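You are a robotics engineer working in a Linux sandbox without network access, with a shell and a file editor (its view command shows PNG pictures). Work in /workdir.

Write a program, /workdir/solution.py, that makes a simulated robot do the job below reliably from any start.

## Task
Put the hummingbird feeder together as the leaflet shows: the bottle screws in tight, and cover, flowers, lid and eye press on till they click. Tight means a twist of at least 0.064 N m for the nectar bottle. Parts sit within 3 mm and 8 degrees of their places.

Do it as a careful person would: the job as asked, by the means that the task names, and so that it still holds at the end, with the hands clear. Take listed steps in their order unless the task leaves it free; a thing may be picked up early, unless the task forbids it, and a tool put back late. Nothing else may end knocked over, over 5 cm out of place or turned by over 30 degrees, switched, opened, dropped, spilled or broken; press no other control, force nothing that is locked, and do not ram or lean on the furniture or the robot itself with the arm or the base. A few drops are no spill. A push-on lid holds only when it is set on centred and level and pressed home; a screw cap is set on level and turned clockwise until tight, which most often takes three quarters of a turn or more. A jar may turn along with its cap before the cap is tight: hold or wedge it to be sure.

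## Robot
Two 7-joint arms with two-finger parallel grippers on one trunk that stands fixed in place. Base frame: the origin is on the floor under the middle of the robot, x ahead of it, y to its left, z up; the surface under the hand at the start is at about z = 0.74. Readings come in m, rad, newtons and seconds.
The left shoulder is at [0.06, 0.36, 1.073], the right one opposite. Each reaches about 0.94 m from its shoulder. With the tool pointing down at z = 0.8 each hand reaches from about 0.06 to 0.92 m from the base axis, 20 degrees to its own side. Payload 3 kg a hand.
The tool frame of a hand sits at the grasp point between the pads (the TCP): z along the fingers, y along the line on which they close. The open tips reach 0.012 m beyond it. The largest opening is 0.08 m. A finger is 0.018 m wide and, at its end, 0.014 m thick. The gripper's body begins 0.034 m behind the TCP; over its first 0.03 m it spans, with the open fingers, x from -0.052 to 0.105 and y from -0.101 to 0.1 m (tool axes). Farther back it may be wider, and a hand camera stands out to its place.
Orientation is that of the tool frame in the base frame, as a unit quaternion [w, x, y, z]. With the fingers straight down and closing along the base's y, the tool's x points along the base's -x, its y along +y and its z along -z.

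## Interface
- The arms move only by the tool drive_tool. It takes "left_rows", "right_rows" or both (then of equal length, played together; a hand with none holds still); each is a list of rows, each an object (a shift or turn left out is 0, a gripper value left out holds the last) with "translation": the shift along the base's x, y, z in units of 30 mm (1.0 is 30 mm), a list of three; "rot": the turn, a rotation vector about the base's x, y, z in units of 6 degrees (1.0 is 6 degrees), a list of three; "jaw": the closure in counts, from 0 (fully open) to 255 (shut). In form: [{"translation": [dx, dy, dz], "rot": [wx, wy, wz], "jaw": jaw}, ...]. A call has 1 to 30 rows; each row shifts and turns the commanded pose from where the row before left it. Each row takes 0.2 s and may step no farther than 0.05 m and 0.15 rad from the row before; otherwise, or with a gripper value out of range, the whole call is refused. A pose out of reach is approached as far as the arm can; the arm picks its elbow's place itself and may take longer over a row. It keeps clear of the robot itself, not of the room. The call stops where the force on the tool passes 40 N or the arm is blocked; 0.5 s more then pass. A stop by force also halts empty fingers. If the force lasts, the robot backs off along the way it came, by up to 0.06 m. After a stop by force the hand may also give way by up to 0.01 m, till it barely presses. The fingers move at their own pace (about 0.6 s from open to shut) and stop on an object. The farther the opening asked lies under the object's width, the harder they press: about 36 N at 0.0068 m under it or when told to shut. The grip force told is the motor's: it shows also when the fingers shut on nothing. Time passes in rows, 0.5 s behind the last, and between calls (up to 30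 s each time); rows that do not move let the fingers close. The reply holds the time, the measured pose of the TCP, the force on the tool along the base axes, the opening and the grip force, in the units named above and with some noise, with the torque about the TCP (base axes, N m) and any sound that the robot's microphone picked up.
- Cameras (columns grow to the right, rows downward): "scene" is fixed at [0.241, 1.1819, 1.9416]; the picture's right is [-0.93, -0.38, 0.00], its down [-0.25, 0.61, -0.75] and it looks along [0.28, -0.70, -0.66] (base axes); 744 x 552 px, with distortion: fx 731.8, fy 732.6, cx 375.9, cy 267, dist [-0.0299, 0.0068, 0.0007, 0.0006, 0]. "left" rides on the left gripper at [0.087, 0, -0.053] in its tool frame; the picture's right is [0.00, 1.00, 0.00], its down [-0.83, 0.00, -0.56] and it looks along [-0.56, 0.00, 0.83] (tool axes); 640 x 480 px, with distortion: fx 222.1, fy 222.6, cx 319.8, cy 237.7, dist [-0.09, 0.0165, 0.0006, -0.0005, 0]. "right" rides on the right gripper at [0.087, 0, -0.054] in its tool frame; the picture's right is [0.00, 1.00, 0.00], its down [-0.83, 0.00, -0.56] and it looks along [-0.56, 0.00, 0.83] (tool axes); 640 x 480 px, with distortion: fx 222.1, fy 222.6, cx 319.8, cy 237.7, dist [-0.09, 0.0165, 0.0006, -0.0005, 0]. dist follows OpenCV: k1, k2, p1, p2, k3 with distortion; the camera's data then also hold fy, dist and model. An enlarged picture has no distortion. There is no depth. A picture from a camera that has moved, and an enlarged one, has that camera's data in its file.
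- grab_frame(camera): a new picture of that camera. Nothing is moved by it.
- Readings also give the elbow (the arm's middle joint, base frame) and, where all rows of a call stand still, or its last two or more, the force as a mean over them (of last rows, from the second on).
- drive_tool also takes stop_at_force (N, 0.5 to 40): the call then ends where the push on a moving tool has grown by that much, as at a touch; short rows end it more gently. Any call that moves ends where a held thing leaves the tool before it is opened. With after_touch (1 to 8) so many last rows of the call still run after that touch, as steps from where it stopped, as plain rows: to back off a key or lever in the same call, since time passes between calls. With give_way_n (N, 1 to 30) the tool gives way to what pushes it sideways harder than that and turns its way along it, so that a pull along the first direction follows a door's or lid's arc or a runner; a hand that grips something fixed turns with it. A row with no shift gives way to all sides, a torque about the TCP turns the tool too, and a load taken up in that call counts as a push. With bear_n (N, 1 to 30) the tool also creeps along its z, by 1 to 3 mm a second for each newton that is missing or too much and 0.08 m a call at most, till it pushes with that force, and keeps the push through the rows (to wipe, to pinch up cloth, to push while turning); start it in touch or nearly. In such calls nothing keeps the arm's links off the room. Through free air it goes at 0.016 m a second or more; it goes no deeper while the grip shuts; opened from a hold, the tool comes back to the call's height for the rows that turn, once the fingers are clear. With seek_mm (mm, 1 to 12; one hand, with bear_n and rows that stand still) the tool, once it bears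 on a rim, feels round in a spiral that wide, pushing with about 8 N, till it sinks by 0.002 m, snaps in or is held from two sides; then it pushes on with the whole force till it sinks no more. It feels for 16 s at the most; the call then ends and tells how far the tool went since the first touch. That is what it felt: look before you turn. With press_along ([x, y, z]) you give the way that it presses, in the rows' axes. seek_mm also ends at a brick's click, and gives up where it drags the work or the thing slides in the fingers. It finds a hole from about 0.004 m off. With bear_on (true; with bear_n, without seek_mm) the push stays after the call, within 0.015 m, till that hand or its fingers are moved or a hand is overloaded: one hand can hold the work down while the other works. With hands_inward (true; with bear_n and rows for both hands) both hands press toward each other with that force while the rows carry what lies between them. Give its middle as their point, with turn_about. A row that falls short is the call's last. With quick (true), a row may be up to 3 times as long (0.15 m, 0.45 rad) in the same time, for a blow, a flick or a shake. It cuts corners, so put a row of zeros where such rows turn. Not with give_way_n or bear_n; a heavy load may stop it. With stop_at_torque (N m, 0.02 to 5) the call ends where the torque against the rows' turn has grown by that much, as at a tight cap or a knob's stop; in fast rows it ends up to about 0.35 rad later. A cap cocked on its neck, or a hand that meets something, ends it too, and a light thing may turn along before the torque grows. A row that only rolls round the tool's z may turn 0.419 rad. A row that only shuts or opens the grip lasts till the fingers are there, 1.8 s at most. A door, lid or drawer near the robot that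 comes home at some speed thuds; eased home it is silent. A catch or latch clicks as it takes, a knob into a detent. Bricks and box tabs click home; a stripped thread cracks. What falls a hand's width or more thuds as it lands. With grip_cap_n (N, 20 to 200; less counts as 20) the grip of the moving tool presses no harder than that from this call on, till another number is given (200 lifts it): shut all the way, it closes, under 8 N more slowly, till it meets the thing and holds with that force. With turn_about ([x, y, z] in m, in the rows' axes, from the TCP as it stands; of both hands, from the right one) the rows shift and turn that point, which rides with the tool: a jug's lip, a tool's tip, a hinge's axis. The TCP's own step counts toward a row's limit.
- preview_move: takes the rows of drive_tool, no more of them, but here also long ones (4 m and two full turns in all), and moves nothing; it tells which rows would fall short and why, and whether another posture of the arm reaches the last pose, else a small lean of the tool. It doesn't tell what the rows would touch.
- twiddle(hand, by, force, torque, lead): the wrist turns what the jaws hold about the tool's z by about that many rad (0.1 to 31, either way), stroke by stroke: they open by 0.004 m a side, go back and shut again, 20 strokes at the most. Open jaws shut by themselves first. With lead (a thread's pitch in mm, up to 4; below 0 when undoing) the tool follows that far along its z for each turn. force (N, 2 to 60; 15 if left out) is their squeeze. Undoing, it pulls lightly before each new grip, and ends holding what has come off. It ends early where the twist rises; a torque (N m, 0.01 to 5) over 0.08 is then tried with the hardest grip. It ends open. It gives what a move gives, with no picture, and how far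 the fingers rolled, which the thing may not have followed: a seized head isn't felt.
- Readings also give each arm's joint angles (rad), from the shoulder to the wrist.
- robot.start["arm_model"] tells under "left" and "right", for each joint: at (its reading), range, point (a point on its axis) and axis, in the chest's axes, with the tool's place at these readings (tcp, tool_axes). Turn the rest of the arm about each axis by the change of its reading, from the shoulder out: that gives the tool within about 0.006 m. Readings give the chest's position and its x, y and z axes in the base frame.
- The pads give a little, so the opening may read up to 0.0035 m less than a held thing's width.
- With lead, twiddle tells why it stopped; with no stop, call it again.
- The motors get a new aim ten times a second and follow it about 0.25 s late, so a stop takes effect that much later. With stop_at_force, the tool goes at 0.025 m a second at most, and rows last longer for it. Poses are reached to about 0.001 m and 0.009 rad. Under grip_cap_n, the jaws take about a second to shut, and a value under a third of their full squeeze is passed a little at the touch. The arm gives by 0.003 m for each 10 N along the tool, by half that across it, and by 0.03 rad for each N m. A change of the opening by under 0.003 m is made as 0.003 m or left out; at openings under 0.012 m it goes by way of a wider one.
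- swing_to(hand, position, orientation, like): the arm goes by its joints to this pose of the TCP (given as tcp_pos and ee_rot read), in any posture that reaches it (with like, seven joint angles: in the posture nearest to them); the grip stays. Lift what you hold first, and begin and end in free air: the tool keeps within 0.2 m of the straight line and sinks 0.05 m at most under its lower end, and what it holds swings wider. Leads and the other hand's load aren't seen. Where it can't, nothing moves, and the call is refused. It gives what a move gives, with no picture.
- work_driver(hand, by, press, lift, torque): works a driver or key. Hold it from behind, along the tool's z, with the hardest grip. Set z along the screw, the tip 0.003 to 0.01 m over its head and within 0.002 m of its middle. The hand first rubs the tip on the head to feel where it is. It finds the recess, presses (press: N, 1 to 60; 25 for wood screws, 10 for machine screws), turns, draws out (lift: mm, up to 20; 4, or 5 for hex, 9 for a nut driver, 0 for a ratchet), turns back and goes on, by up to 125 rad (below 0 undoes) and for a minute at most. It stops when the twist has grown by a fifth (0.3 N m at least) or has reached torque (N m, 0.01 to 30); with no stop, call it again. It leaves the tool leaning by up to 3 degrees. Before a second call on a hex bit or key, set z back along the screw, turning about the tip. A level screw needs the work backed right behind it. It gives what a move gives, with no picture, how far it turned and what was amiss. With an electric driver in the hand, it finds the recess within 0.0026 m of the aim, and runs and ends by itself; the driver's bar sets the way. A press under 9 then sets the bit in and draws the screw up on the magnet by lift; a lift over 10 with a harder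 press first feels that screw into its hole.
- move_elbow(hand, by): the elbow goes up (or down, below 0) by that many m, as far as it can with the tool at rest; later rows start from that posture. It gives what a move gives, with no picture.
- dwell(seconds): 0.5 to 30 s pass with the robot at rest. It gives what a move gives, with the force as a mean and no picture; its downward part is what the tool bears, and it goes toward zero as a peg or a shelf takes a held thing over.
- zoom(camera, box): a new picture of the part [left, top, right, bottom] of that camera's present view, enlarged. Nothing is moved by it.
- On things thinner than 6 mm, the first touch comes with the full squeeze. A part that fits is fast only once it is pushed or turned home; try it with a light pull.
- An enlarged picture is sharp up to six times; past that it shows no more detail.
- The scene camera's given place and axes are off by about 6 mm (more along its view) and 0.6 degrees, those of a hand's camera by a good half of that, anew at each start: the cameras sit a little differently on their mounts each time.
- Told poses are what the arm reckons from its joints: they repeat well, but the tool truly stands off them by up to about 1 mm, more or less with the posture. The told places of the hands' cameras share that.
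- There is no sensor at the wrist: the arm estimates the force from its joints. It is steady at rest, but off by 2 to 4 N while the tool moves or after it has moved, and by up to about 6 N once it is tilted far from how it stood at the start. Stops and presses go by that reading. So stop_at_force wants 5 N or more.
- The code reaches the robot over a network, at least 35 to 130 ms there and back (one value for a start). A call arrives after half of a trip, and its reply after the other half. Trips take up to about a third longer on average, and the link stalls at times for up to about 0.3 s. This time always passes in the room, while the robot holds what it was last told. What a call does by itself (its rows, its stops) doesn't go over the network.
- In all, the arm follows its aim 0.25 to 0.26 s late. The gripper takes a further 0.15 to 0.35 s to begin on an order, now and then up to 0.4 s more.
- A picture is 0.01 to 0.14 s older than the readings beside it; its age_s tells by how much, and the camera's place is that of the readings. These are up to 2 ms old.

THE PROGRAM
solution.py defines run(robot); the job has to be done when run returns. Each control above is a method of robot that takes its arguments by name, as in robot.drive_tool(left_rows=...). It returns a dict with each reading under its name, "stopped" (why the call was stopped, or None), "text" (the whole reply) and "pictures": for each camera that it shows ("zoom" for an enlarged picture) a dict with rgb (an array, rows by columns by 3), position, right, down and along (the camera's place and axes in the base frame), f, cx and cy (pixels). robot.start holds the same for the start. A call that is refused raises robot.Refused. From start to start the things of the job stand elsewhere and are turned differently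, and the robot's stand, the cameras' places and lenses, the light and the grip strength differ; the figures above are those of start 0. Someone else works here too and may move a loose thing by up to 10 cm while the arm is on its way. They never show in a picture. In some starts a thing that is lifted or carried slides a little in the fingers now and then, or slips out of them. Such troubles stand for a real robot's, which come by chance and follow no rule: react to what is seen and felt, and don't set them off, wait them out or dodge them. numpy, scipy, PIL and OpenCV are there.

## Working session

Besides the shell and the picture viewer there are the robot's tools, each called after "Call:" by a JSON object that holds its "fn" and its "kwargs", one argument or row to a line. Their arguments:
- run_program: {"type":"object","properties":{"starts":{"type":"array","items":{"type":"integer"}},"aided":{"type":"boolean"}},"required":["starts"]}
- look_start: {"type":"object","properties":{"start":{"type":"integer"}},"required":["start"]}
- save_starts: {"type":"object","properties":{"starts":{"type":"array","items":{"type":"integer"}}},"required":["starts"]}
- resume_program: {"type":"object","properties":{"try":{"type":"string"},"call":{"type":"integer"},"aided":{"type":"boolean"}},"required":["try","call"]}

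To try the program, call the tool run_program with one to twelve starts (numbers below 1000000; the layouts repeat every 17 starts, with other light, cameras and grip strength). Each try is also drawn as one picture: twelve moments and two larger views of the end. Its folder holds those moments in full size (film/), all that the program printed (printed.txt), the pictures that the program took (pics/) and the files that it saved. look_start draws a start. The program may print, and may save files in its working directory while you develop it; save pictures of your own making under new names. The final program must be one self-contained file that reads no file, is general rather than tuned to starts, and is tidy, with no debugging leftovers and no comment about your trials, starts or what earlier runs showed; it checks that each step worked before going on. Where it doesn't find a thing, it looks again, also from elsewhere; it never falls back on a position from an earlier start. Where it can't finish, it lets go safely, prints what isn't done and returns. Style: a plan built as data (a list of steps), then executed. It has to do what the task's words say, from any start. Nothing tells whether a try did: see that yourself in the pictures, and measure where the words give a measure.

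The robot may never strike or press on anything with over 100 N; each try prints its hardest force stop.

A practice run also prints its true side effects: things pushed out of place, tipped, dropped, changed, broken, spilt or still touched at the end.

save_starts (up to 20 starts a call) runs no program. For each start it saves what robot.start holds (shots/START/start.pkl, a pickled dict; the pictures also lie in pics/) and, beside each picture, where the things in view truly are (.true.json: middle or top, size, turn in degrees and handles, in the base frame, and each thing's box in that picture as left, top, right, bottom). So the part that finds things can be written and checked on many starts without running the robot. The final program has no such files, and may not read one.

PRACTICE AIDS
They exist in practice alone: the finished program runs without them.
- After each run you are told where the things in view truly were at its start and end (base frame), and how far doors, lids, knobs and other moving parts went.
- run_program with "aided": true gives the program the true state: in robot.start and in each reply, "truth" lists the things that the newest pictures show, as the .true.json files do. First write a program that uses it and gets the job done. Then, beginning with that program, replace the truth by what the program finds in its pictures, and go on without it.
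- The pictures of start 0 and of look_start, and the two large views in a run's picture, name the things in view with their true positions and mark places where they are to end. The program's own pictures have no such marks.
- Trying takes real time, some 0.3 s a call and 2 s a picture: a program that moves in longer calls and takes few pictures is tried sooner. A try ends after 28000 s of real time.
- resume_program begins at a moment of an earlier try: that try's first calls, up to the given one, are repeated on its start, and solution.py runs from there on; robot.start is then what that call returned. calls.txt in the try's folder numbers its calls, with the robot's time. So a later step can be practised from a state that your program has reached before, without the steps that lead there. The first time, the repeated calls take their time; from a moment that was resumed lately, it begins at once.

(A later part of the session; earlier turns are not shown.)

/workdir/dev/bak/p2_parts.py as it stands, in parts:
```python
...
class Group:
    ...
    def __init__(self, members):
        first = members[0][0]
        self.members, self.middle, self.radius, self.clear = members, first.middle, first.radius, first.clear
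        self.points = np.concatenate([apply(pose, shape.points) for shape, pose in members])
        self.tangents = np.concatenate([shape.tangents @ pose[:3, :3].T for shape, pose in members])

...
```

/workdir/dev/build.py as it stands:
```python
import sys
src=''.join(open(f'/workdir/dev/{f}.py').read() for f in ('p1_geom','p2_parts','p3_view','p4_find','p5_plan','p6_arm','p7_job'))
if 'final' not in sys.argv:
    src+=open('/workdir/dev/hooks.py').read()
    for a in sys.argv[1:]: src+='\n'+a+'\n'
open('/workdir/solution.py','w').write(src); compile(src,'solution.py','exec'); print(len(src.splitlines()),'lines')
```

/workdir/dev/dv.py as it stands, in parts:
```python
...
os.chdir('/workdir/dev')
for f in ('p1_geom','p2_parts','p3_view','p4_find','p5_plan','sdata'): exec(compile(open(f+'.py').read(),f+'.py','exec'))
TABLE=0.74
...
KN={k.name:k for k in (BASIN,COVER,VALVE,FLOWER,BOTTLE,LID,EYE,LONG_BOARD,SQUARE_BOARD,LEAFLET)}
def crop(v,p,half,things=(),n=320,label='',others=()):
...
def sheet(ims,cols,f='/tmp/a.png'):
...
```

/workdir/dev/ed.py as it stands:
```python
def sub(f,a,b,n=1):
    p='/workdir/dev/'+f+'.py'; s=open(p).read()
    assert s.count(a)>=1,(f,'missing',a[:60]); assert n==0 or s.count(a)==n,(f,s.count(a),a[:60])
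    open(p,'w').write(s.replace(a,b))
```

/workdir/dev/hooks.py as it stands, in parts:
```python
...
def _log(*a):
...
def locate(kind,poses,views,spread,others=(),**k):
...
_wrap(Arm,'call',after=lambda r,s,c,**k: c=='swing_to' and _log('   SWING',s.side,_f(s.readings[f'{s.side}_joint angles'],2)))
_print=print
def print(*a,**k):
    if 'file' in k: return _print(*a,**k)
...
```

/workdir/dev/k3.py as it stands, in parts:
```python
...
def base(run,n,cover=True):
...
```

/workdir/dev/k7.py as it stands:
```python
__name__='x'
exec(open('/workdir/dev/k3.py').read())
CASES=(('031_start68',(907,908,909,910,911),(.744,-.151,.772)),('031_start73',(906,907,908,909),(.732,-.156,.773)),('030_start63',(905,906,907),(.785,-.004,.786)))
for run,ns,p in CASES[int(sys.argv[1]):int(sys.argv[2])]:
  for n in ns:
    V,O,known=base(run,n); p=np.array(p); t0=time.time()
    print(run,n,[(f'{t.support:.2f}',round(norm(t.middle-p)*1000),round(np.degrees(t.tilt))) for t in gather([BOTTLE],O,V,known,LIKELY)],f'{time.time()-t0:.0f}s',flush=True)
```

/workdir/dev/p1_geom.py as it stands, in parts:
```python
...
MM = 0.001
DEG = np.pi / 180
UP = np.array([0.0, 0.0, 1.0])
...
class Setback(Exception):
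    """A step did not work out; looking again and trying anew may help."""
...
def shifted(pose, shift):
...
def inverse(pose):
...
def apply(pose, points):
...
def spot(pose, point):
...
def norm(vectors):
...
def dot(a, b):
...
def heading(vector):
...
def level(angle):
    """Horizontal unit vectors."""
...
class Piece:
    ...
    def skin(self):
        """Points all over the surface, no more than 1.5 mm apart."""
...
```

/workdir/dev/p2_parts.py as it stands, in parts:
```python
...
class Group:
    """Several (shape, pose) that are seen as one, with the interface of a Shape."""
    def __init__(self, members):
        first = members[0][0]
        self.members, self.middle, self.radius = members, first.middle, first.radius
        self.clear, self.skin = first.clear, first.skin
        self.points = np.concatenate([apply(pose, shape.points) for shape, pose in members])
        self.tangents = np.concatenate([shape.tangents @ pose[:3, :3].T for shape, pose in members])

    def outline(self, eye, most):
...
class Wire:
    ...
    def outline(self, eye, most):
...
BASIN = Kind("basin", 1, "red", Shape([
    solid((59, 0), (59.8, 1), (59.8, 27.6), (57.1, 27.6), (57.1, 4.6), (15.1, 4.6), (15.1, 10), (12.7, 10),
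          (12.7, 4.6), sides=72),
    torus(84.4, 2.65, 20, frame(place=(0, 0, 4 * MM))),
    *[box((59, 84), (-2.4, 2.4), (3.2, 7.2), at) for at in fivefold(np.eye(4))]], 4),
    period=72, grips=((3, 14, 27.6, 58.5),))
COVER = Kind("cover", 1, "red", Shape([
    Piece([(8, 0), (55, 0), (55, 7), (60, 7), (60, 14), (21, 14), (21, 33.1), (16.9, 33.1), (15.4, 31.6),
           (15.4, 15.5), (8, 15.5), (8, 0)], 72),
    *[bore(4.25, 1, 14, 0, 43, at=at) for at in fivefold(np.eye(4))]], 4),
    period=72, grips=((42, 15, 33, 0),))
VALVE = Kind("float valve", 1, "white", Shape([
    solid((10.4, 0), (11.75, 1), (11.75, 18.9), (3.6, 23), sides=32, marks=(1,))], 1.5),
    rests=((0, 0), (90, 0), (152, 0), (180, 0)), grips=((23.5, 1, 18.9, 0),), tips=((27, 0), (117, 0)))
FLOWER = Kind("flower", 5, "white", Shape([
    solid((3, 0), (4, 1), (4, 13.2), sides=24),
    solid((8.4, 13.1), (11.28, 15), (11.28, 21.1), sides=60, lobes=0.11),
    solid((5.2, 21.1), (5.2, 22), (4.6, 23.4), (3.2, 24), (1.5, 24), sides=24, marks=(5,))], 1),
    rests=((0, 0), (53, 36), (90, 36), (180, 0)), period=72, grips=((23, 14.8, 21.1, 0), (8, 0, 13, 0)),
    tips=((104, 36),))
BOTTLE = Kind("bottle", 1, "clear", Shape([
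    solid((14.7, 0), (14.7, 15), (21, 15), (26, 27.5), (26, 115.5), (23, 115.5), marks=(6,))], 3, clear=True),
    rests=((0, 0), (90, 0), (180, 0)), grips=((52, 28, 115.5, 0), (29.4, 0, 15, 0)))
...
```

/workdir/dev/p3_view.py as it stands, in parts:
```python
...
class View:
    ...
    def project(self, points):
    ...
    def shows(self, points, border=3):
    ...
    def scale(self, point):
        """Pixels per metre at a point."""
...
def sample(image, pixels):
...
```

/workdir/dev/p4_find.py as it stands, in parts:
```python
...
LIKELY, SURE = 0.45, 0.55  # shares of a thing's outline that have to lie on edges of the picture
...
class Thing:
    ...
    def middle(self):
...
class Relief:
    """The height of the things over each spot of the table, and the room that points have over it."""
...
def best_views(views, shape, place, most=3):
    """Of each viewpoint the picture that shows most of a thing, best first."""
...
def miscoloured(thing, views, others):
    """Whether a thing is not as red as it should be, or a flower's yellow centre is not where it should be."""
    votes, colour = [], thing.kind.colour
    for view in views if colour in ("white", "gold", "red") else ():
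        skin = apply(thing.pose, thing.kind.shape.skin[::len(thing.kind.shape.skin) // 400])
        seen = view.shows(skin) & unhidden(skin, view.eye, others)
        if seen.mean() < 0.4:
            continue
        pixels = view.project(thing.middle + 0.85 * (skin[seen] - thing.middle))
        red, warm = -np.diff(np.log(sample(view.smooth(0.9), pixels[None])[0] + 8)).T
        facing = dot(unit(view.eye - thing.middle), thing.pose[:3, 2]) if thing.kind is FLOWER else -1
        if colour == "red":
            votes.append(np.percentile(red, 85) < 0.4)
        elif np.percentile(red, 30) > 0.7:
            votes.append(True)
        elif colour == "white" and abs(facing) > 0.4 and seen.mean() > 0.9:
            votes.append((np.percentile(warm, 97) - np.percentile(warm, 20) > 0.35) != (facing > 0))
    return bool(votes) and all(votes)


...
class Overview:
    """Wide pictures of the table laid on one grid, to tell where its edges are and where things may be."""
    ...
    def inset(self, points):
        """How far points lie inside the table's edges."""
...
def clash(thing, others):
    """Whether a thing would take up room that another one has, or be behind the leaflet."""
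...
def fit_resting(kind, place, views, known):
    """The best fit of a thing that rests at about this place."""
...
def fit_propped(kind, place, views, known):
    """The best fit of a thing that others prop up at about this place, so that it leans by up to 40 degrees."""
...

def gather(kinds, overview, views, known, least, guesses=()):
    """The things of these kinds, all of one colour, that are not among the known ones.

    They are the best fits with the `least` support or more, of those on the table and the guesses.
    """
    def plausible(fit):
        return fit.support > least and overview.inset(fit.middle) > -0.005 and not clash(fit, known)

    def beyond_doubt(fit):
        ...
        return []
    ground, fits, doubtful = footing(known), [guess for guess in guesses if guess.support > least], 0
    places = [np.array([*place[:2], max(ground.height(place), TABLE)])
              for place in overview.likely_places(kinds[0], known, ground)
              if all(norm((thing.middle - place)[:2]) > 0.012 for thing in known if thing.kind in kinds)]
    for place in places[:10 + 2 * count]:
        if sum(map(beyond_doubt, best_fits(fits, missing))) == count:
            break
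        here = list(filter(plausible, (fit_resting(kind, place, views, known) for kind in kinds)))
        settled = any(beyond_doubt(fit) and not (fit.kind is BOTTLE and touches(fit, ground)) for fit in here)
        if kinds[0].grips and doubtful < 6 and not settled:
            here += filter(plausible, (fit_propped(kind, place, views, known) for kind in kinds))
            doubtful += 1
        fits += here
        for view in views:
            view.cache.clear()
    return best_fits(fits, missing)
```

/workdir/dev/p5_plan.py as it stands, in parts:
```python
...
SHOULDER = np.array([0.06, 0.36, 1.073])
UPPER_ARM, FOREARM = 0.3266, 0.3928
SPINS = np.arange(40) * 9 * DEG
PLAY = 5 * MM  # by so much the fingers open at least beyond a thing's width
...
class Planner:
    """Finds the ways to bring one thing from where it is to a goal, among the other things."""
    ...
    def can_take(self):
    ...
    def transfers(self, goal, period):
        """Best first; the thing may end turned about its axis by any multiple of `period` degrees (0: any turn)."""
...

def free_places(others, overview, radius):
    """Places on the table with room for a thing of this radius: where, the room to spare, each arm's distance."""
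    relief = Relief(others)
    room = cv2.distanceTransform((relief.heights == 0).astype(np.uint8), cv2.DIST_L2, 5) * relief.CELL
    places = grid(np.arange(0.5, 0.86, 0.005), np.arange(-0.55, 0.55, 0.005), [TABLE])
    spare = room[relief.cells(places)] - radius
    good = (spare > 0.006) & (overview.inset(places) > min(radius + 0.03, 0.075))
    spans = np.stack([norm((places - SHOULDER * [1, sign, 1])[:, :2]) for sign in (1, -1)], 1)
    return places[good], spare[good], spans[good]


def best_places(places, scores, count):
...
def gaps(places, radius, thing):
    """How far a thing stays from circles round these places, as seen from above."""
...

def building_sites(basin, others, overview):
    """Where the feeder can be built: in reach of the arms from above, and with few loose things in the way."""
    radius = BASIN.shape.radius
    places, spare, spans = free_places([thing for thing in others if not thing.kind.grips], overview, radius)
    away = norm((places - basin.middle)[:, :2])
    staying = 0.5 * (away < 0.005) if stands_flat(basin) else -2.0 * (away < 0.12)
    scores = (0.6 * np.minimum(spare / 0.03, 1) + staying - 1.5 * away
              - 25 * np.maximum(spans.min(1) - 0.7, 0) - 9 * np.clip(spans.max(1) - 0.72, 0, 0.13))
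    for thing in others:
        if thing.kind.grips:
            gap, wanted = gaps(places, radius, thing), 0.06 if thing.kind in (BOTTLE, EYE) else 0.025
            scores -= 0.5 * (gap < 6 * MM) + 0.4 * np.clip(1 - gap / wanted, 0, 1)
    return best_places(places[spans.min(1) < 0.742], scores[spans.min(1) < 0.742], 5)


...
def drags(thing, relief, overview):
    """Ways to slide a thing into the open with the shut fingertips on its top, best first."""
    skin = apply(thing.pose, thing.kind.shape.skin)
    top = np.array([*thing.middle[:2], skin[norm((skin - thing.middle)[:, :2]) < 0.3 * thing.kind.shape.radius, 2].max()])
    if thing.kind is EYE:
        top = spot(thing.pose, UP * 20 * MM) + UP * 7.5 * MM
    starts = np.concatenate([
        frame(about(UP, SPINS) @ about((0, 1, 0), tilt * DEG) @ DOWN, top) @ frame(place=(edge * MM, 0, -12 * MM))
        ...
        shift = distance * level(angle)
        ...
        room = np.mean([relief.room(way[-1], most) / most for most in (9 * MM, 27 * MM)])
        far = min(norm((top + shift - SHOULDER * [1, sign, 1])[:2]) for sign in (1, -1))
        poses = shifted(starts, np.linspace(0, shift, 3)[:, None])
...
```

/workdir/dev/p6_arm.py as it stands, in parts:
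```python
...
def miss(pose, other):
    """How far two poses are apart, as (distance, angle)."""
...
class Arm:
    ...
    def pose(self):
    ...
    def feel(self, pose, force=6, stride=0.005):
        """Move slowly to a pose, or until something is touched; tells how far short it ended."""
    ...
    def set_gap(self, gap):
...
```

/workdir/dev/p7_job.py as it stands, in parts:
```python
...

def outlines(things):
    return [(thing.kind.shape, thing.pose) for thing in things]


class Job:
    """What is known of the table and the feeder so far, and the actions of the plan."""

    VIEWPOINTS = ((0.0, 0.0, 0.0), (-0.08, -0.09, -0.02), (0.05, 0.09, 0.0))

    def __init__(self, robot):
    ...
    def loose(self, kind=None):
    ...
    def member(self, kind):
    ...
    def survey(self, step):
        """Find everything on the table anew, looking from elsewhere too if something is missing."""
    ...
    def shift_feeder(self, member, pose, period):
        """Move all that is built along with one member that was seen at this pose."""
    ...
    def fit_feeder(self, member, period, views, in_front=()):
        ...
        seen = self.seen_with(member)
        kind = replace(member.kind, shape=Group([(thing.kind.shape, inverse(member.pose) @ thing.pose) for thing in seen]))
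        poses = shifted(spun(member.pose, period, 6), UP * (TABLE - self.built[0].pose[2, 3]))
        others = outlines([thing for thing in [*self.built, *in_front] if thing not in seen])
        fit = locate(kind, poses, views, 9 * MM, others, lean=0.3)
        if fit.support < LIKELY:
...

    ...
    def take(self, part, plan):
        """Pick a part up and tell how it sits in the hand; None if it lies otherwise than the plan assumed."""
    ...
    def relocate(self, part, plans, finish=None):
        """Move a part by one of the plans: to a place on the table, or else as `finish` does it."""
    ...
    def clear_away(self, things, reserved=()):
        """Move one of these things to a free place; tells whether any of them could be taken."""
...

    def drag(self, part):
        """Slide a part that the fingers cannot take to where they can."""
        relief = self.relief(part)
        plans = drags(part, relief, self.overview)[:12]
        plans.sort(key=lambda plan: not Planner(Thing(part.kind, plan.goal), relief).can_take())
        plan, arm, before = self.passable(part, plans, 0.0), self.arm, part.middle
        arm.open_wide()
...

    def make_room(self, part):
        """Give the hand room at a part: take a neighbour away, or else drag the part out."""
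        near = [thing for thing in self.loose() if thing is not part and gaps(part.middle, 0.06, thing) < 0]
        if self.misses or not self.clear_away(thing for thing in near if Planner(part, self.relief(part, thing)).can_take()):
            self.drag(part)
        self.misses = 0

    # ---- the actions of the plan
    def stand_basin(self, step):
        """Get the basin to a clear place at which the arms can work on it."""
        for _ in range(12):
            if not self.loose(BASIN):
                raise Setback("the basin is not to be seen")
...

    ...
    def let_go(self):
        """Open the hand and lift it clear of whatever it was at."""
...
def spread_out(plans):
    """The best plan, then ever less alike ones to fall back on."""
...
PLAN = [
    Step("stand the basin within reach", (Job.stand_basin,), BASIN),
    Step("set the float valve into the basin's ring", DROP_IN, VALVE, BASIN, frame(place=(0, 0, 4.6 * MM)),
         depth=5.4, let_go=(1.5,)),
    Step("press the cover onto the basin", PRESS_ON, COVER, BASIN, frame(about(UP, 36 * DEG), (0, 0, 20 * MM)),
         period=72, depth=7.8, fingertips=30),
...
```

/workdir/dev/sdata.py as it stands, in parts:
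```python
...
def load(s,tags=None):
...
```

```bash
cd /workdir/dev; cat > /tmp/e.py <<'E'
from ed import sub
sub('p4_find','''def gather(kinds''','''def glint(thing, views):
    """How well, from 0 to 1, the reflections and marks of a clear thing show inside its outline."""
    inside, best = thing.middle + 0.7 * (thing.points - thing.middle), 0.0
    for view in best_views(views, thing.kind.shape, thing.middle):
        seen = view.shows(inside)
        if seen.mean() > 0.4:
            edges = view.edges(2 * MM * view.scale(thing.middle))
            best = max(best, norm(sample(edges, view.project(inside[seen])[None])).mean())
    return min(best / 0.5, 1)


def gather(kinds''')
sub('p4_find','inside, best = thing.middle + 0.7 * (thing.points - thing.middle), 0.0','''skin = apply(thing.pose, thing.kind.shape.skin[::len(thing.kind.shape.skin) // 400])
    inside, best = thing.middle + 0.7 * (skin - thing.middle), 0.0''')
sub('p4_find','''    def plausible(fit):
        return fit.support > least and overview.inset(fit.middle) > -0.005 and not clash(fit, known)
''','''    def plausible(method, place):
        for fit in (method(kind, place, views, known) for kind in kinds):
            fit.support *= glint(fit, views) if fit.kind.shape.clear else 1
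            if fit.support > least and overview.inset(fit.middle) > -0.005 and not clash(fit, known):
                yield fit
''')
sub('p4_find','here = list(filter(plausible, (fit_resting(kind, place, views, known) for kind in kinds)))','here = list(plausible(fit_resting, place))')
sub('p4_find','here += filter(plausible, (fit_propped(kind, place, views, known) for kind in kinds))','here += plausible(fit_propped, place)')
E
PYTHONPATH=. python /tmp/e.py; cd /workdir; cat runs/0[123]*/printed.txt | grep setback | sed 's/^\[[0-9]*\] //' | cut -c1-80 | sort | uniq -c | sort -rn | head -32; grep -l "feeder is not where" runs/0*/printed.txt;  cd dev; (timeout 570 python k7.py 2 3 > /tmp/o1 2>&1 & timeout 570 python k6.py a > /tmp/o2 2>&1; wait); cat /tmp/o1 /tmp/o2
```

```text
     20 setback: no cover is to be seen
     15 setback: the hanging eye cannot be taken where it lies
     15 setback: the bottle slipped out of the fingers
     14 setback: the flower slipped out of the fingers
     12 setback: the cover slipped out of the fingers
     10 setback: the feeder is not where it was
      9 setback: the flower is not where it was
      9 setback: the bottle is not where it was
      7 setback: the cover did not click
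      6 setback: the right arm was stopped on its way
      6 setback: the float valve slipped out of the fingers
      6 setback: the float valve is not where it was
      6 setback: the fingers did not get the bottle
      5 setback: the left arm was stopped on its way
      5 setback: the cover is not where it was
      5 setback: the basin is not where it was
      5 setback: no bottle is to be seen
      4 setback: the flower does not sit in its place
      4 setback: no arm reaches the flower
      3 setback: the hanging eye slipped out of the fingers
      3 setback: no arm reaches the bottle
      2 setback: the lid slipped out of the fingers
      2 setback: the float valve does not go in
      2 setback: the bottle does not sit in its place
      2 setback: the basin slipped out of the fingers
      1 setback: the lid is not where it was
      1 setback: the hanging eye is not where it was
      1 setback: the flower does not go in
      1 setback: the float valve does not sit in its place
      1 setback: the fingers did not get the flower
      1 setback: the fingers did not get the cover
      1 setback: the cover does not sit in its place
runs/022_start48/printed.txt
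runs/023_start37/printed.txt
runs/023_start38/printed.txt
runs/023_start40/printed.txt
runs/030_start57/printed.txt
030_start63 905 [('0.53', 1, 80)] 211s
030_start63 906 [('0.50', 35, 128)] 139s
030_start63 907 [('0.58', 2, 81)] 35s
0 old 0.76 rank 0 [('0.76', 0, 0)] 2s
1 old 0.69 rank 0 [('0.69', 0, 0)] 24s
19 old 0.78 rank 0 [('0.78', 0, 0)] 2s
20 old 0.75 rank 0 [('0.75', 0, 0)] 24s
21 old 0.61 rank 0 [('0.61', 0, 0)] 2s
22 old 0.77 rank 0 [('0.77', 0, 0)] 22s
23 old 0.70 rank 0 [('0.69', 0, 0)] 1s
24 old 0.62 rank 1 [('0.62', 1, 0)] 2s
25 old 0.74 rank 1 [('0.75', 0, 0)] 30s
26 old 0.72 rank 0 [('0.71', 0, 0)] 2s
27 old 0.66 rank 0 [('0.66', 0, 0)] 2s
28 old 0.60 rank 0 [('0.61', 0, 0)] 2s
29 old 0.74 rank 0 [('0.75', 0, 0)] 2s
30 old 0.66 rank 0 [('0.66', 0, 0)] 2s
31 old 0.61 rank 0 [('0.61', 0, 0)] 2s
32 old 0.70 rank 0 [('0.69', 0, 0)] 1s
33 old 0.68 rank 0 [('0.67', 0, 0)] 2s
```

```bash
cd /workdir; for r in 022_start48 023_start37 023_start38 023_start40 030_start57; do echo == $r; grep -m1 -B4 -A4 "feeder is not where" runs/$r/log.txt | cut -c1-170; done
```

```text
== 022_start48
[ 351.5] ## setback: the flower does not sit in its place
[ 356.2] survey
[ 396.6]   found [('leafle', '(0.969 0.008)', 0, 0.85), ('basin', '(0.690 -0.024)', 0, 0.77), ('float ', '(0.690 -0.024)', 0, 0.97), ('cover', '(0.690 -0.024)', 0, 0.84),
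[ 396.6]    #42 locate cover n=13 sup=0.00 d=(-9.0 -9.0 0.0) at=(0.6814 -0.0335 0.7766) tilt=0.0
[ 396.6] ## setback: the feeder is not where it was
[ 396.6] ## NOT done: press flower 5 into the cover
[ 396.6] ## NOT done: screw the bottle in tight
[ 396.6] ## NOT done: press the lid onto the bottle
[ 396.6] ## NOT done: press the eye into the lid
== 023_start37
[ 640.9]    hold (-0.4 0.0 26.6) gap 0.0524
[ 643.9]    #69 held sup=0.91 d=(0.5 0.2 0.7) rot=(-0.1 0.4 0.1)
[ 643.9]    #70 locate bottle n=1 sup=0.41 d=(4.8 7.0 -0.2) at=(0.7018 0.0113 0.8357) tilt=0.2
[ 648.7]    feel short=0.9 (-0.7 0.0 0.5) F (-1.2 -0.2 0.8)
[ 652.9] ## setback: the feeder is not where it was
[ 655.5] survey
[ 690.3]   found [('leafle', '(0.980 -0.048)', 0, 0.9), ('basin', '(0.697 0.005)', 0, 0.82), ('float ', '(0.697 0.005)', 0, 0.95), ('cover', '(0.697 0.005)', 0, 0.82), ('
[ 690.3] take lid at (0.579 0.106 0.751) tilt 0 right score 9.2 tilts (0 0) w=0.0536 goal (0.697 0.005 0.887) 0
[ 706.6]    #71 locate lid n=1 sup=0.90 d=(-0.1 -1.2 -0.4) at=(0.5785 0.1051 0.7509) tilt=0.3
== 023_start38
[ 553.0]    #57 held sup=0.89 d=(-0.8 -0.1 0.3) rot=(0.1 -0.1 -0.0)
[ 553.0]    #58 locate bottle n=1 sup=0.36 d=(5.2 -8.6 0.0) at=(0.7138 0.1454 0.8360) tilt=0.1
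[ 558.5]    ! drive_tool left the force on the tool changed by as much as w heard None p (0.5561 0.2863 0.7673) F (0.7 0.4 -0.5) gap 0.0527
[ 558.5]    feel short=1.0 (0.9 0.1 0.5) F (0.7 0.4 -0.5)
[ 562.9] ## setback: the feeder is not where it was
[ 565.8] survey
[ 594.7]    missing 1 ['long board']
[ 594.7]   found [('leafle', '(0.956 0.049)', 0, 0.86), ('basin', '(0.710 0.155)', 0, 0.83), ('float ', '(0.710 0.155)', 0, 0.94), ('cover', '(0.710 0.155)', 0, 0.78), ('
[ 614.0] take lid at (0.559 0.286 0.751) tilt 1 left score 9.1 tilts (8 9) w=0.0536 goal (0.710 0.155 0.887) 0
== 023_start40
[ 635.3]    hold (0.6 0.0 26.7) gap 0.0528
[ 638.5]    #57 held sup=0.86 d=(0.2 -0.1 -0.4) rot=(0.2 0.1 0.1)
[ 638.5]    #58 locate bottle n=1 sup=0.28 d=(9.0 -9.0 0.5) at=(0.6019 0.2349 0.8364) tilt=0.0
[ 643.8]    feel short=0.5 (0.2 -0.3 0.4) F (-1.2 -0.6 1.3)
[ 648.2] ## setback: the feeder is not where it was
[ 651.0] survey
[ 682.0]   found [('leafle', '(0.970 0.177)', 0, 0.9), ('basin', '(0.593 0.244)', 0, 0.81), ('float ', '(0.593 0.244)', 0, 0.91), ('cover', '(0.593 0.244)', 0, 0.72), ('f
[ 694.8] take lid at (0.716 0.359 0.752) tilt 0 left score 9.2 tilts (-0 -0) w=0.0536 goal (0.593 0.244 0.887) 0
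[ 698.8]    #59 locate lid n=1 sup=0.87 d=(-0.5 -0.5 0.1) at=(0.7154 0.3588 0.7517) tilt=0.2
== 030_start57
[ 710.2]    #73 locate cover n=13 sup=0.71 d=(0.7 -0.0 -0.4) at=(0.5957 0.2222 0.7762) tilt=0.1 yaw=-39
[ 713.8]    #74 locate cover n=13 sup=0.71 d=(0.4 -0.5 -0.3) at=(0.5961 0.2217 0.7762) tilt=0.2 yaw=-39
[ 727.0]    #75 locate cover n=13 sup=0.70 d=(-1.4 0.4 -0.3) at=(0.5948 0.2220 0.7762) tilt=0.1 yaw=-40
[ 730.8]    #76 locate cover n=13 sup=0.36 d=(0.2 0.3 -0.3) at=(0.5950 0.2223 0.7762) tilt=0.2 yaw=-40
[ 734.1] ## setback: the feeder is not where it was
[ 738.5] survey
[ 783.3]   found [('basin', '(0.594 0.224)', 0, 0.77), ('bottle', '(0.594 0.224)', 0, 0.68)]
[ 783.3]   truth [('(0.594 0.222 0.839)', 0)]
[ 791.3]    #77 locate cover n=13 sup=0.71 d=(-0.4 -1.1 0.1) at=(0.5934 0.2232 0.7767) tilt=0.1 yaw=-40
```

```bash
cd /workdir; grep -n -m1 -B6 -A12 "no arm reaches" runs/031_start69/log.txt | cut -c1-200; cat > /tmp/b6.py <<'E'
__name__='x'
exec(open('/workdir/dev/k3.py').read())
n=int(sorted(glob.glob(f'/workdir/runs/031_start69/v9*.pkl'))[-1][-7:-4]); print(n)
V,O,known=base('031_start69',n); p=np.array((.741,.135,.752))
known+=gather([BOTTLE],O,V,known,LIKELY)
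F=gather([FLOWER],O,V,known,LIKELY); f=min(F,key=lambda t:norm(t.middle-p)); print([(t.middle.round(3),round(t.support,2)) for t in F])
pickle.dump(([(t.kind.name,t.pose) for t in known+F],O.low,O.high),open('/tmp/w69.pkl','wb'))
sheet([crop(v,p,.06,[f],n=420) for v in best_views(V,FLOWER.shape,p)],3)
E
python /tmp/b6.py
```

```text
138-[ 594.7]    feel short=0.8 (-0.2 0.6 0.5) F (1.3 -0.9 2.4)
139-[ 595.4]    ! drive_tool right  heard snap p (0.7081 0.0270 0.7996) F (0.8 -1.7 4.9) gap 0.0
140-[ 596.2]    push 5N/2@99.6 0N/2@99.7 clicked True
141-[ 597.1]    #50 locate cover n=13 sup=0.74 d=(0.4 -0.6 0.7) at=(0.7083 0.0686 0.7772) tilt=0.2 yaw=55
142-[ 597.1]    #51 locate flower n=9 sup=0.88 d=(-0.1 -0.3 0.1) at=(0.7088 0.0253 0.7758) tilt=0.2 yaw=-90
143-[ 597.1] ## done: press flower 4 into the cover
144:[ 597.1] ## setback: no arm reaches the flower
145-[ 602.6] survey
146-[ 658.3]   found [('basin', '(0.709 0.070)', 0, 0.82), ('flower', '(0.734 0.105)', 0, 0.75), ('flower', '(0.683 0.105)', 0, 0.73), ('flower', '(0.668 0.056)', 0, 0.9), ('flower', '(0.709 0.027)', 
147-[ 658.3]   truth [('(0.709 0.026 0.775)', 0), ('(0.734 0.104 0.775)', 0), ('(0.668 0.055 0.775)', 0), ('(0.741 0.135 0.752)', 90), ('(0.683 0.104 0.775)', 0)]
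148-[ 658.3] ## setback: no arm reaches the flower
149-[ 658.3] survey
150-[ 726.0]   found [('basin', '(0.709 0.070)', 0, 0.82), ('flower', '(0.734 0.105)', 0, 0.75), ('flower', '(0.683 0.105)', 0, 0.73), ('flower', '(0.668 0.057)', 0, 0.9), ('flower', '(0.709 0.027)', 
151-[ 726.0]   truth [('(0.709 0.026 0.775)', 0), ('(0.734 0.104 0.775)', 0), ('(0.668 0.055 0.775)', 0), ('(0.741 0.135 0.752)', 90), ('(0.683 0.104 0.775)', 0)]
152-[ 726.0] ## setback: no arm reaches the flower
153-[ 726.0] survey
154-[ 797.1]   found [('basin', '(0.709 0.070)', 0, 0.82), ('flower', '(0.734 0.105)', 0, 0.75), ('flower', '(0.683 0.105)', 0, 0.73), ('flower', '(0.668 0.057)', 0, 0.9), ('flower', '(0.709 0.027)', 
155-[ 797.1]   truth [('(0.709 0.026 0.775)', 0), ('(0.734 0.104 0.775)', 0), ('(0.668 0.055 0.775)', 0), ('(0.741 0.135 0.752)', 90), ('(0.683 0.104 0.775)', 0)]
156-[ 797.1] ## setback: no arm reaches the flower
907
[(array([0.734, 0.106, 0.775]), np.float64(0.86)), (array([0.668, 0.057, 0.774]), np.float64(0.85)), (array([0.683, 0.105, 0.775]), np.float64(0.85)), (array([0.709, 0.027, 0.774]), np.float64(0.84)), (array([0.741, 0.137, 0.752]), np.float64(0.75))]
```

View /tmp/a.png

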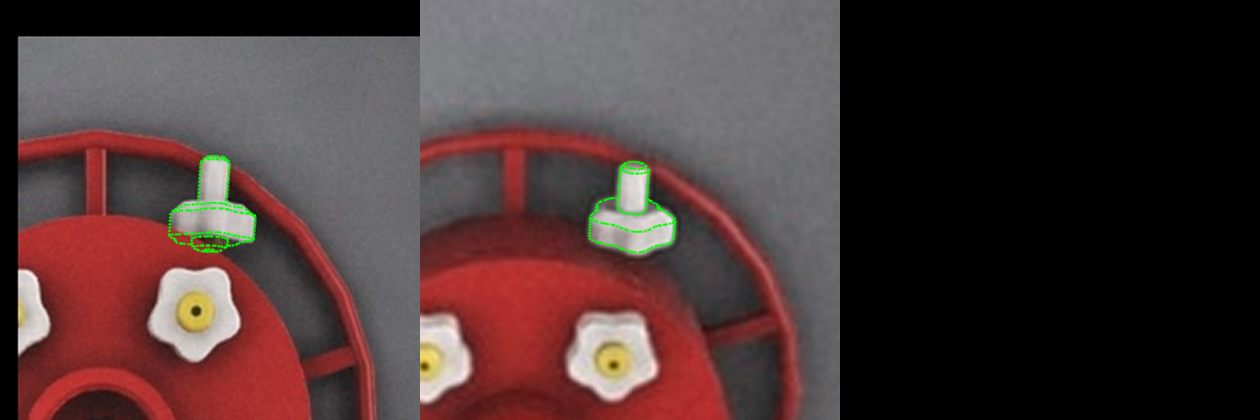

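```bash
cd /workdir/dev; cat > /tmp/e.py <<'E'
from ed import sub
sub('p2_parts','''        self.members, self.middle, self.radius = members, first.middle, first.radius
        self.clear, self.skin = first.clear, first.skin
''','''        self.members, self.middle, self.radius, self.clear = members, first.middle, first.radius, first.clear
        self.skin = np.concatenate([apply(pose, shape.skin) for shape, pose in members])
''')
sub('p5_plan','''SPINS = np''','''WORKING_RANGE = 0.742  # how far from its shoulder, seen from above, a hand can work pointing straight down
SPINS = np''')
sub('p5_plan','''def free_places(''','''def shoulder_spans(places):
    """How far places are from each of the two shoulders, as seen from above."""
    return norm(places[..., None, :2] - SHOULDER[:2] * [[1, 1], [1, -1]])


def free_places(''')
sub('p5_plan','''    spans = np.stack([norm((places - SHOULDER * [1, sign, 1])[:, :2]) for sign in (1, -1)], 1)
    return places[good], spare[good], spans[good]
''','''    return places[good], spare[good], shoulder_spans(places[good])
''')
sub('p5_plan','''    return best_places(places[spans.min(1) < 0.742], scores[spans.min(1) < 0.742], 5)
''','''    in_range = spans.min(1) < WORKING_RANGE
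    return best_places(places[in_range], scores[in_range], count)
''')
sub('p5_plan','def building_sites(basin, others, overview):','def building_sites(basin, others, overview, count=5):')
sub('p5_plan','''far = min(norm((top + shift - SHOULDER * [1, sign, 1])[:2]) for sign in (1, -1))''','''far = shoulder_spans(top + shift).min()''')
sub('p7_job','''def outlines(things):
    return [(thing.kind.shape, thing.pose) for thing in things]
''','''def outlines(things):
    return [(thing.kind.shape, thing.pose) for thing in things]


def joined(things):
    """The kind of the first of these things, with the shape of all of them together."""
    into = inverse(things[0].pose)
    return replace(things[0].kind, shape=Group([(thing.kind.shape, into @ thing.pose) for thing in things]))
''')
sub('p7_job','''        kind = replace(member.kind, shape=Group([(thing.kind.shape, inverse(member.pose) @ thing.pose) for thing in seen]))
''','')
sub('p7_job','fit = locate(kind, poses, views, 9 * MM, others, lean=0.3)','fit = locate(joined(seen), poses, views, 9 * MM, others, lean=0.3)')
sub('p7_job','''    def drag(self, part):
        """Slide a part that the fingers cannot take to where they can."""
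        relief = self.relief(part)
        plans = drags(part, relief, self.overview)[:12]
        plans.sort(key=lambda plan: not Planner(Thing(part.kind, plan.goal), relief).can_take())
''','''    def move_feeder(self):
        """Carry the feeder, as far as it is built, to a clear site in reach; loose things at it stay behind."""
        basin, others = self.built[0], self.others(*self.built)
        handle = [thing for thing in self.built if thing.kind in (BASIN, COVER, BOTTLE)][-1]
        kind = joined(sorted(self.built, key=lambda thing: thing is not handle))
        feeder = Thing(replace(kind, name="feeder", rests=((0, 0),), period=360), handle.pose)
        planner = Planner(feeder, Relief(others))
        for site in building_sites(basin, others, self.overview, 15):
            clear = all(gaps(site, BASIN.shape.radius, thing) > 15 * MM for thing in self.loose())
            plans = planner.transfers(shifted(handle.pose, (site - basin.middle) * [1, 1, 0]), 0) if clear else []
            if plans:
                self.things = [feeder, *others]
                try:
                    return self.relocate(feeder, spread_out(plans))
                finally:
                    self.things = self.built + others
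                    self.shift_feeder(handle, feeder.pose, 360)
        raise Setback("there is no other place for the feeder")

    def drag(self, part, plans):
        """Slide a part that the fingers cannot take to where they can."""
        relief = self.relief(part)
        plans = sorted(plans, key=lambda plan: not Planner(Thing(part.kind, plan.goal), relief).can_take())
''')
sub('p7_job','''        """Give the hand room at a part: take a neighbour away, or else drag the part out."""
        near = [thing for thing in self.loose() if thing is not part and gaps(part.middle, 0.06, thing) < 0]
        if self.misses or not self.clear_away(thing for thing in near if Planner(part, self.relief(part, thing)).can_take()):
            self.drag(part)
        self.misses = 0
''','''        """Give the hand room at a part: take a neighbour away, drag the part out or else move the feeder off."""
        near = [thing for thing in self.loose() if thing is not part and gaps(part.middle, 0.06, thing) < 0]
        hindering = (thing for thing in near if Planner(part, self.relief(part, thing)).can_take())
        if self.misses or not self.clear_away(hindering):
            plans = drags(part, self.relief(part), self.overview)[:12]
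            if not plans and gaps(part.middle, 0.06, self.built[0]) < 0:
                self.move_feeder()
                self.misses = 0
                raise Setback(f"the {part.kind.name} was caught at the feeder and may lie otherwise now")
            self.drag(part, plans)
        self.misses = 0
''')
sub('p7_job','''        for _ in range(12):
            parts = [part''','''        if shoulder_spans(self.built[0].middle).min() > WORKING_RANGE + 0.008:
            self.move_feeder()
        for _ in range(12):
            parts = [part''')
s=open('hooks.py').read()
s=s.replace("_print=print\n",'''WEDGE={}
_carry2=Job.carry
def carry2(self,part,hold,pose):
    name=part.kind.name.split()[-1]; arm=self.arm
    if self.built and WEDGE.get(name) and miss(arm.pose,pose)[0]>0.08 and pose[2,3]>.8 and norm((spot(pose@hold,part.kind.shape.middle)-self.built[0].middle)[:2])<.05:
        WEDGE[name]-=1
        if WEDGE[name]%3==0:
            b=self.built[0]; m=spot(pose@hold,part.kind.shape.middle); a=max(heading(b.pose[:3,0])+(36+72*np.arange(5))*DEG,key=lambda a:dot(level(a),-pose[:3,2]*[-1,-1,0]-[.01,0,0])*-1)
            goal=shifted(pose,b.middle*[1,1,0]+.0745*level(a)+UP*.80-m); _carry2(self,part,hold,goal); arm.feel(shifted(goal,-UP*.035)); _log('   DEV WEDGE',name)
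            arm.set_gap(arm.gap+.01); raise Setback('dev wedge')
    return _carry2(self,part,hold,pose)
Job.carry=carry2
MOVES=[]
_carry_out=carry_out
def carry_out(job,step):
    if PLAN.index(step) in MOVES:
        _bs=building_sites
        globals()['building_sites']=lambda b,*a:[s for s in _bs(b,*a) if norm((s-b.middle)[:2])>.07]
        try: job.move_feeder(); _log('   DEV MOVED')
        except Setback as e: print('dev move:',e); job.let_go(); job.survey(step)
        globals()['building_sites']=_bs
    return _carry_out(job,step)
_print=print
''').replace("PLAN.index(step)","[s is step for s in PLAN].index(True)")
open('hooks.py','w').write(s)
E
PYTHONPATH=. python /tmp/e.py; cat > /tmp/b7.py <<'E'
exec(open('/workdir/dev/dv.py').read())
exec(open('p6_arm.py').read()); exec(open('p7_job.py').read())
K,lo,hi=pickle.load(open('/tmp/w69.pkl','rb')); T=[Thing(KN[n],p) for n,p in K]
O=Overview.__new__(Overview); O.low,O.high=lo,hi
j=Job.__new__(Job); j.things=T; j.overview=O; j.misses=0
j.built=[t for t in T if t.kind in (BASIN,VALVE,COVER) or t.kind is FLOWER and t.tilt<.2]
def rel(f,plans):
    for p in plans[:3]: print(p.side,round(p.score,1),(inverse(f.pose)@p.take)[:3,3].round(4),p.take[:3,2].round(2),p.goal[:3,3].round(3))
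j.relocate=rel; t0=time.time()
try: j.make_room([t for t in T if t.kind is FLOWER and t.tilt>.2][0])
except Setback as e: print(e,time.time()-t0)
E
python /tmp/b7.py; python build.py 'MOVES+=[2,5,9,10]' 'WEDGE.update(flower=4,eye=1)'
```

```text
left 10.0 [-0.      0.      0.0295] [ 0.01  0.   -1.  ] [ 0.665 -0.015  0.76 ]
left 9.9 [0.0022 0.0011 0.0323] [ 0.05  0.31 -0.95] [ 0.665 -0.015  0.76 ]
left 9.9 [0.0016 0.0008 0.0339] [ 0.03  0.16 -0.99] [ 0.665 -0.015  0.76 ]
the flower was caught at the feeder and may lie otherwise now 1.5348575115203857
2187 lines
```

Call:
{"fn": "run_program", "kwargs": {
  "starts": [80,81,82,83],
  "aided": true
}}

```text
start 80: the program ran to its end; ended at 1115 s after 709 calls; force stops 0; side effects: none; picture: runs/033_start80/film.png
truly, at the start (base frame, m): feeder basin middle [0.838, 0.201, 0.754], turned 58.0 degrees; float valve middle [0.828, 0.405, 0.751], turned 21.0 degrees; feeder cover middle [0.632, 0.239, 0.757], turned 173.0 degrees; feeder flower middle [0.605, -0.041, 0.752], turned 27.0 degrees; feeder flower middle [0.685, 0.096, 0.752], turned -146.0 degrees; feeder flower middle [0.714, -0.194, 0.752], turned -167.0 degrees; feeder flower middle [0.614, 0.046, 0.752], turned -163.0 degrees; feeder flower middle [0.651, -0.18, 0.752], turned 146.0 degrees; nectar bottle middle [0.908, -0.184, 0.766], turned -13.0 degrees; bottle lid middle [0.692, 0.449, 0.751], turned -73.0 degrees; hanging eye middle [0.802, 0.057, 0.747], turned -163.0 degrees; parts board middle [0.72, -0.055, 0.751], turned -90.0 degrees; parts board middle [0.87, -0.025, 0.751], turned -90.0 degrees
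truly, at the end (base frame, m): feeder basin middle [0.682, -0.359, 0.754], turned -8.0 degrees; float valve middle [0.682, -0.359, 0.755], turned -49.0 degrees; feeder cover middle [0.682, -0.359, 0.777], turned -9.0 degrees; feeder flower middle [0.724, -0.365, 0.775], turned -64.0 degrees; feeder flower middle [0.643, -0.378, 0.775], turned 12.0 degrees; feeder flower middle [0.689, -0.401, 0.775], turned 10.0 degrees; feeder flower middle [0.701, -0.32, 0.775], turned 154.0 degrees; feeder flower middle [0.651, -0.328, 0.775], turned -135.0 degrees; nectar bottle middle [0.682, -0.359, 0.836], turned -135.0 degrees; bottle lid middle [0.692, 0.449, 0.751], turned -73.0 degrees; hanging eye middle [0.802, 0.057, 0.747], turned -163.0 degrees; parts board middle [0.72, -0.055, 0.751], turned -90.0 degrees; parts board middle [0.87, -0.025, 0.751], turned -90.0 degrees
[119] setback: the float valve is not where it was
[347] setback: dev wedge
[546] setback: the flower slipped out of the fingers
040, in run
    while done < len(PLAN) and carry_out(job, PLAN[done]):
                               ~~~~~~~~~^^^^^^^^^^^^^^^^^
  File "solution.py", line 2167, in carry_out
    try: job.move_feeder(); _log('   DEV MOVED')
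         ~~~~~~~~~~~~~~~^^
  File "solution.py", line 1790, in move_feeder
    plans = planner.transfers(shifted(handle.pose, (site - basin.middle) * [1, 1, 0]), 0) if clear else []
            ~~~~~~~~~~~~~~~~~^^^^^^^^^^^^^^^^^^^^^^^^^^^^^^^^^^^^^^^^^^^^^^^^^^^^^^^^^^^^
  File "solution.py", line 1135, in transfers
    best = total.reshape(len(total), -1).argmax(1)
           ~~~~~~~~~~~~~^^^^^^^^^^^^^^^^
ValueError: cannot reshape array of size 0 into shape (0,newaxis)

MB 391 real 1348 cpu 402 sim 1113.3

start 81: the program ran to its end; ended at 951 s after 622 calls; force stops 0; side effects: none; picture: runs/033_start81/film.png
truly, at the start (base frame, m): feeder basin middle [0.738, 0.154, 0.754], turned -92.0 degrees; float valve middle [0.599, 0.175, 0.751], turned 174.0 degrees; feeder cover middle [0.72, 0.339, 0.757], turned -172.0 degrees; feeder flower middle [0.821, -0.168, 0.752], turned -165.0 degrees; feeder flower middle [0.58, 0.095, 0.752], turned 117.0 degrees; feeder flower middle [0.774, 0.02, 0.752], turned -27.0 degrees; feeder flower middle [0.625, 0.028, 0.752], turned 2.0 degrees; feeder flower middle [0.568, -0.024, 0.752], turned -145.0 degrees; nectar bottle middle [0.885, 0.103, 0.766], turned -105.0 degrees; bottle lid middle [0.739, 0.486, 0.751], turned 88.0 degrees; hanging eye middle [0.724, 0.012, 0.747], turned -57.0 degrees; parts board middle [0.67, -0.105, 0.751], turned -90.0 degrees; parts board middle [0.82, -0.075, 0.751], turned -90.0 degrees
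truly, at the end (base frame, m): feeder basin middle [0.595, 0.119, 0.754], turned 165.0 degrees; float valve middle [0.595, 0.119, 0.755], turned 59.0 degrees; feeder cover middle [0.595, 0.119, 0.777], turned 94.0 degrees; feeder flower middle [0.553, 0.129, 0.775], turned 41.0 degrees; feeder flower middle [0.635, 0.135, 0.775], turned -177.0 degrees; feeder flower middle [0.572, 0.083, 0.775], turned -176.0 degrees; feeder flower middle [0.592, 0.162, 0.775], turned -31.0 degrees; feeder flower middle [0.622, 0.086, 0.775], turned -101.0 degrees; nectar bottle middle [0.595, 0.119, 0.836], turned 87.0 degrees; bottle lid middle [0.739, 0.486, 0.751], turned 88.0 degrees; hanging eye middle [0.724, 0.012, 0.747], turned -57.0 degrees; parts board middle [0.67, -0.105, 0.751], turned -90.0 degrees; parts board middle [0.82, -0.075, 0.751], turned -90.0 degrees
[156] setback: dev wedge
[360] setback: the flower is not where it was
[454] setback: dev wedge
040, in run
    while done < len(PLAN) and carry_out(job, PLAN[done]):
                               ~~~~~~~~~^^^^^^^^^^^^^^^^^
  File "solution.py", line 2167, in carry_out
    try: job.move_feeder(); _log('   DEV MOVED')
         ~~~~~~~~~~~~~~~^^
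  File "solution.py", line 1790, in move_feeder
    plans = planner.transfers(shifted(handle.pose, (site - basin.middle) * [1, 1, 0]), 0) if clear else []
            ~~~~~~~~~~~~~~~~~^^^^^^^^^^^^^^^^^^^^^^^^^^^^^^^^^^^^^^^^^^^^^^^^^^^^^^^^^^^^
  File "solution.py", line 1135, in transfers
    best = total.reshape(len(total), -1).argmax(1)
           ~~~~~~~~~~~~~^^^^^^^^^^^^^^^^
ValueError: cannot reshape array of size 0 into shape (0,newaxis)

MB 367 real 1115 cpu 277 sim 949.4

start 82: the program ran to its end; ended at 1361 s after 780 calls; force stops 0; side effects: none; picture: runs/033_start82/film.png
truly, at the start (base frame, m): feeder basin middle [0.687, -0.024, 0.754], turned 8.0 degrees; float valve middle [0.771, 0.19, 0.751], turned 117.0 degrees; feeder cover middle [0.788, 0.311, 0.757], turned 114.0 degrees; feeder flower middle [0.565, -0.408, 0.752], turned -100.0 degrees; feeder flower middle [0.707, -0.393, 0.752], turned 14.0 degrees; feeder flower middle [0.593, 0.112, 0.752], turned -8.0 degrees; feeder flower middle [0.587, -0.205, 0.752], turned 32.0 degrees; feeder flower middle [0.55, -0.128, 0.752], turned -119.0 degrees; nectar bottle middle [0.86, -0.034, 0.766], turned -1.0 degrees; bottle lid middle [0.653, 0.288, 0.751], turned 57.0 degrees; hanging eye middle [0.773, -0.35, 0.747], turned 150.0 degrees; parts board middle [0.67, -0.255, 0.751], turned -90.0 degrees; parts board middle [0.82, -0.225, 0.751], turned -90.0 degrees
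truly, at the end (base frame, m): feeder basin middle [0.65, -0.05, 0.754], turned -129.0 degrees; float valve middle [0.65, -0.051, 0.755], turned -28.0 degrees; feeder cover middle [0.65, -0.05, 0.777], turned -52.0 degrees; feeder flower middle [0.691, -0.035, 0.775], turned -177.0 degrees; feeder flower middle [0.649, -0.007, 0.775], turned -106.0 degrees; feeder flower middle [0.597, -0.097, 0.751], turned -163.0 degrees; feeder flower middle [0.626, -0.086, 0.775], turned -106.0 degrees; feeder flower middle [0.677, -0.084, 0.775], turned 110.0 degrees; nectar bottle middle [0.86, -0.034, 0.766], turned -1.0 degrees; bottle lid middle [0.653, 0.288, 0.751], turned 57.0 degrees; hanging eye middle [0.773, -0.35, 0.747], turned 150.0 degrees; parts board middle [0.67, -0.255, 0.751], turned -90.0 degrees; parts board middle [0.82, -0.225, 0.751], turned -90.0 degrees
[193] setback: dev wedge
[288] setback: the flower is not where it was
[489] setback: the flower is not where it was
[596] setback: dev wedge
[848] setback: the flower was caught at the feeder and may lie otherwise now
[895] setback: no arm reaches the flower
[1025] setback: the flower was caught at the feeder and may lie otherwise now
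[1132] setback: the flower was caught at the feeder and may lie otherwise now
[1230] setback: the flower was caught at the feeder and may lie otherwise now
[1348] setback: the flower was caught at the feeder and may lie otherwise now
[1348] NOT done: press flower 5 into the cover
[1348] NOT done: screw the bottle in tight
[1348] NOT done: press the lid onto the bottle
[1348] NOT done: press the eye into the lid
MB 376 real 1669 cpu 672 sim 1360.9

start 83: the program ran to its end; ended at 753 s after 501 calls; force stops 0; side effects: none; picture: runs/033_start83/film.png
truly, at the start (base frame, m): feeder basin middle [0.634, 0.12, 0.754], turned 178.0 degrees; float valve middle [0.677, 0.405, 0.751], turned 37.0 degrees; feeder cover middle [0.766, 0.294, 0.757], turned 88.0 degrees; feeder flower middle [0.611, -0.029, 0.752], turned 47.0 degrees; feeder flower middle [0.689, -0.281, 0.752], turned -99.0 degrees; feeder flower middle [0.562, -0.176, 0.752], turned 152.0 degrees; feeder flower middle [0.856, 0.049, 0.752], turned -164.0 degrees; feeder flower middle [0.576, -0.271, 0.752], turned 172.0 degrees; nectar bottle middle [0.825, -0.257, 0.766], turned -18.0 degrees; bottle lid middle [0.826, 0.13, 0.751], turned -39.0 degrees; hanging eye middle [0.733, -0.034, 0.747], turned -144.0 degrees; parts board middle [0.67, -0.155, 0.751], turned -90.0 degrees
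truly, at the end (base frame, m): feeder basin middle [0.584, 0.031, 0.754], turned 101.0 degrees; float valve middle [0.585, 0.031, 0.755], turned -63.0 degrees; feeder cover middle [0.584, 0.031, 0.777], turned -42.0 degrees; feeder flower middle [0.575, 0.073, 0.775], turned 48.0 degrees; feeder flower middle [0.621, 0.052, 0.775], turned -97.0 degrees; feeder flower middle [0.566, -0.009, 0.775], turned 48.0 degrees; feeder flower middle [0.541, 0.035, 0.775], turned -169.0 degrees; feeder flower middle [0.616, 0.002, 0.775], turned 120.0 degrees; nectar bottle middle [0.584, 0.031, 0.836], turned -87.0 degrees; bottle lid middle [0.826, 0.13, 0.751], turned -39.0 degrees; hanging eye middle [0.733, -0.034, 0.747], turned -144.0 degrees; parts board middle [0.67, -0.155, 0.751], turned -90.0 degrees; parts board middle [0.82, -0.125, 0.751], turned -90.0 degrees
[162] setback: the right arm was stopped on its way
[402] setback: dev wedge
040, in run
    while done < len(PLAN) and carry_out(job, PLAN[done]):
                               ~~~~~~~~~^^^^^^^^^^^^^^^^^
  File "solution.py", line 2167, in carry_out
    try: job.move_feeder(); _log('   DEV MOVED')
         ~~~~~~~~~~~~~~~^^
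  File "solution.py", line 1790, in move_feeder
    plans = planner.transfers(shifted(handle.pose, (site - basin.middle) * [1, 1, 0]), 0) if clear else []
            ~~~~~~~~~~~~~~~~~^^^^^^^^^^^^^^^^^^^^^^^^^^^^^^^^^^^^^^^^^^^^^^^^^^^^^^^^^^^^
  File "solution.py", line 1135, in transfers
    best = total.reshape(len(total), -1).argmax(1)
           ~~~~~~~~~~~~~^^^^^^^^^^^^^^^^
ValueError: cannot reshape array of size 0 into shape (0,newaxis)

MB 376 real 849 cpu 212 sim 751.7
```

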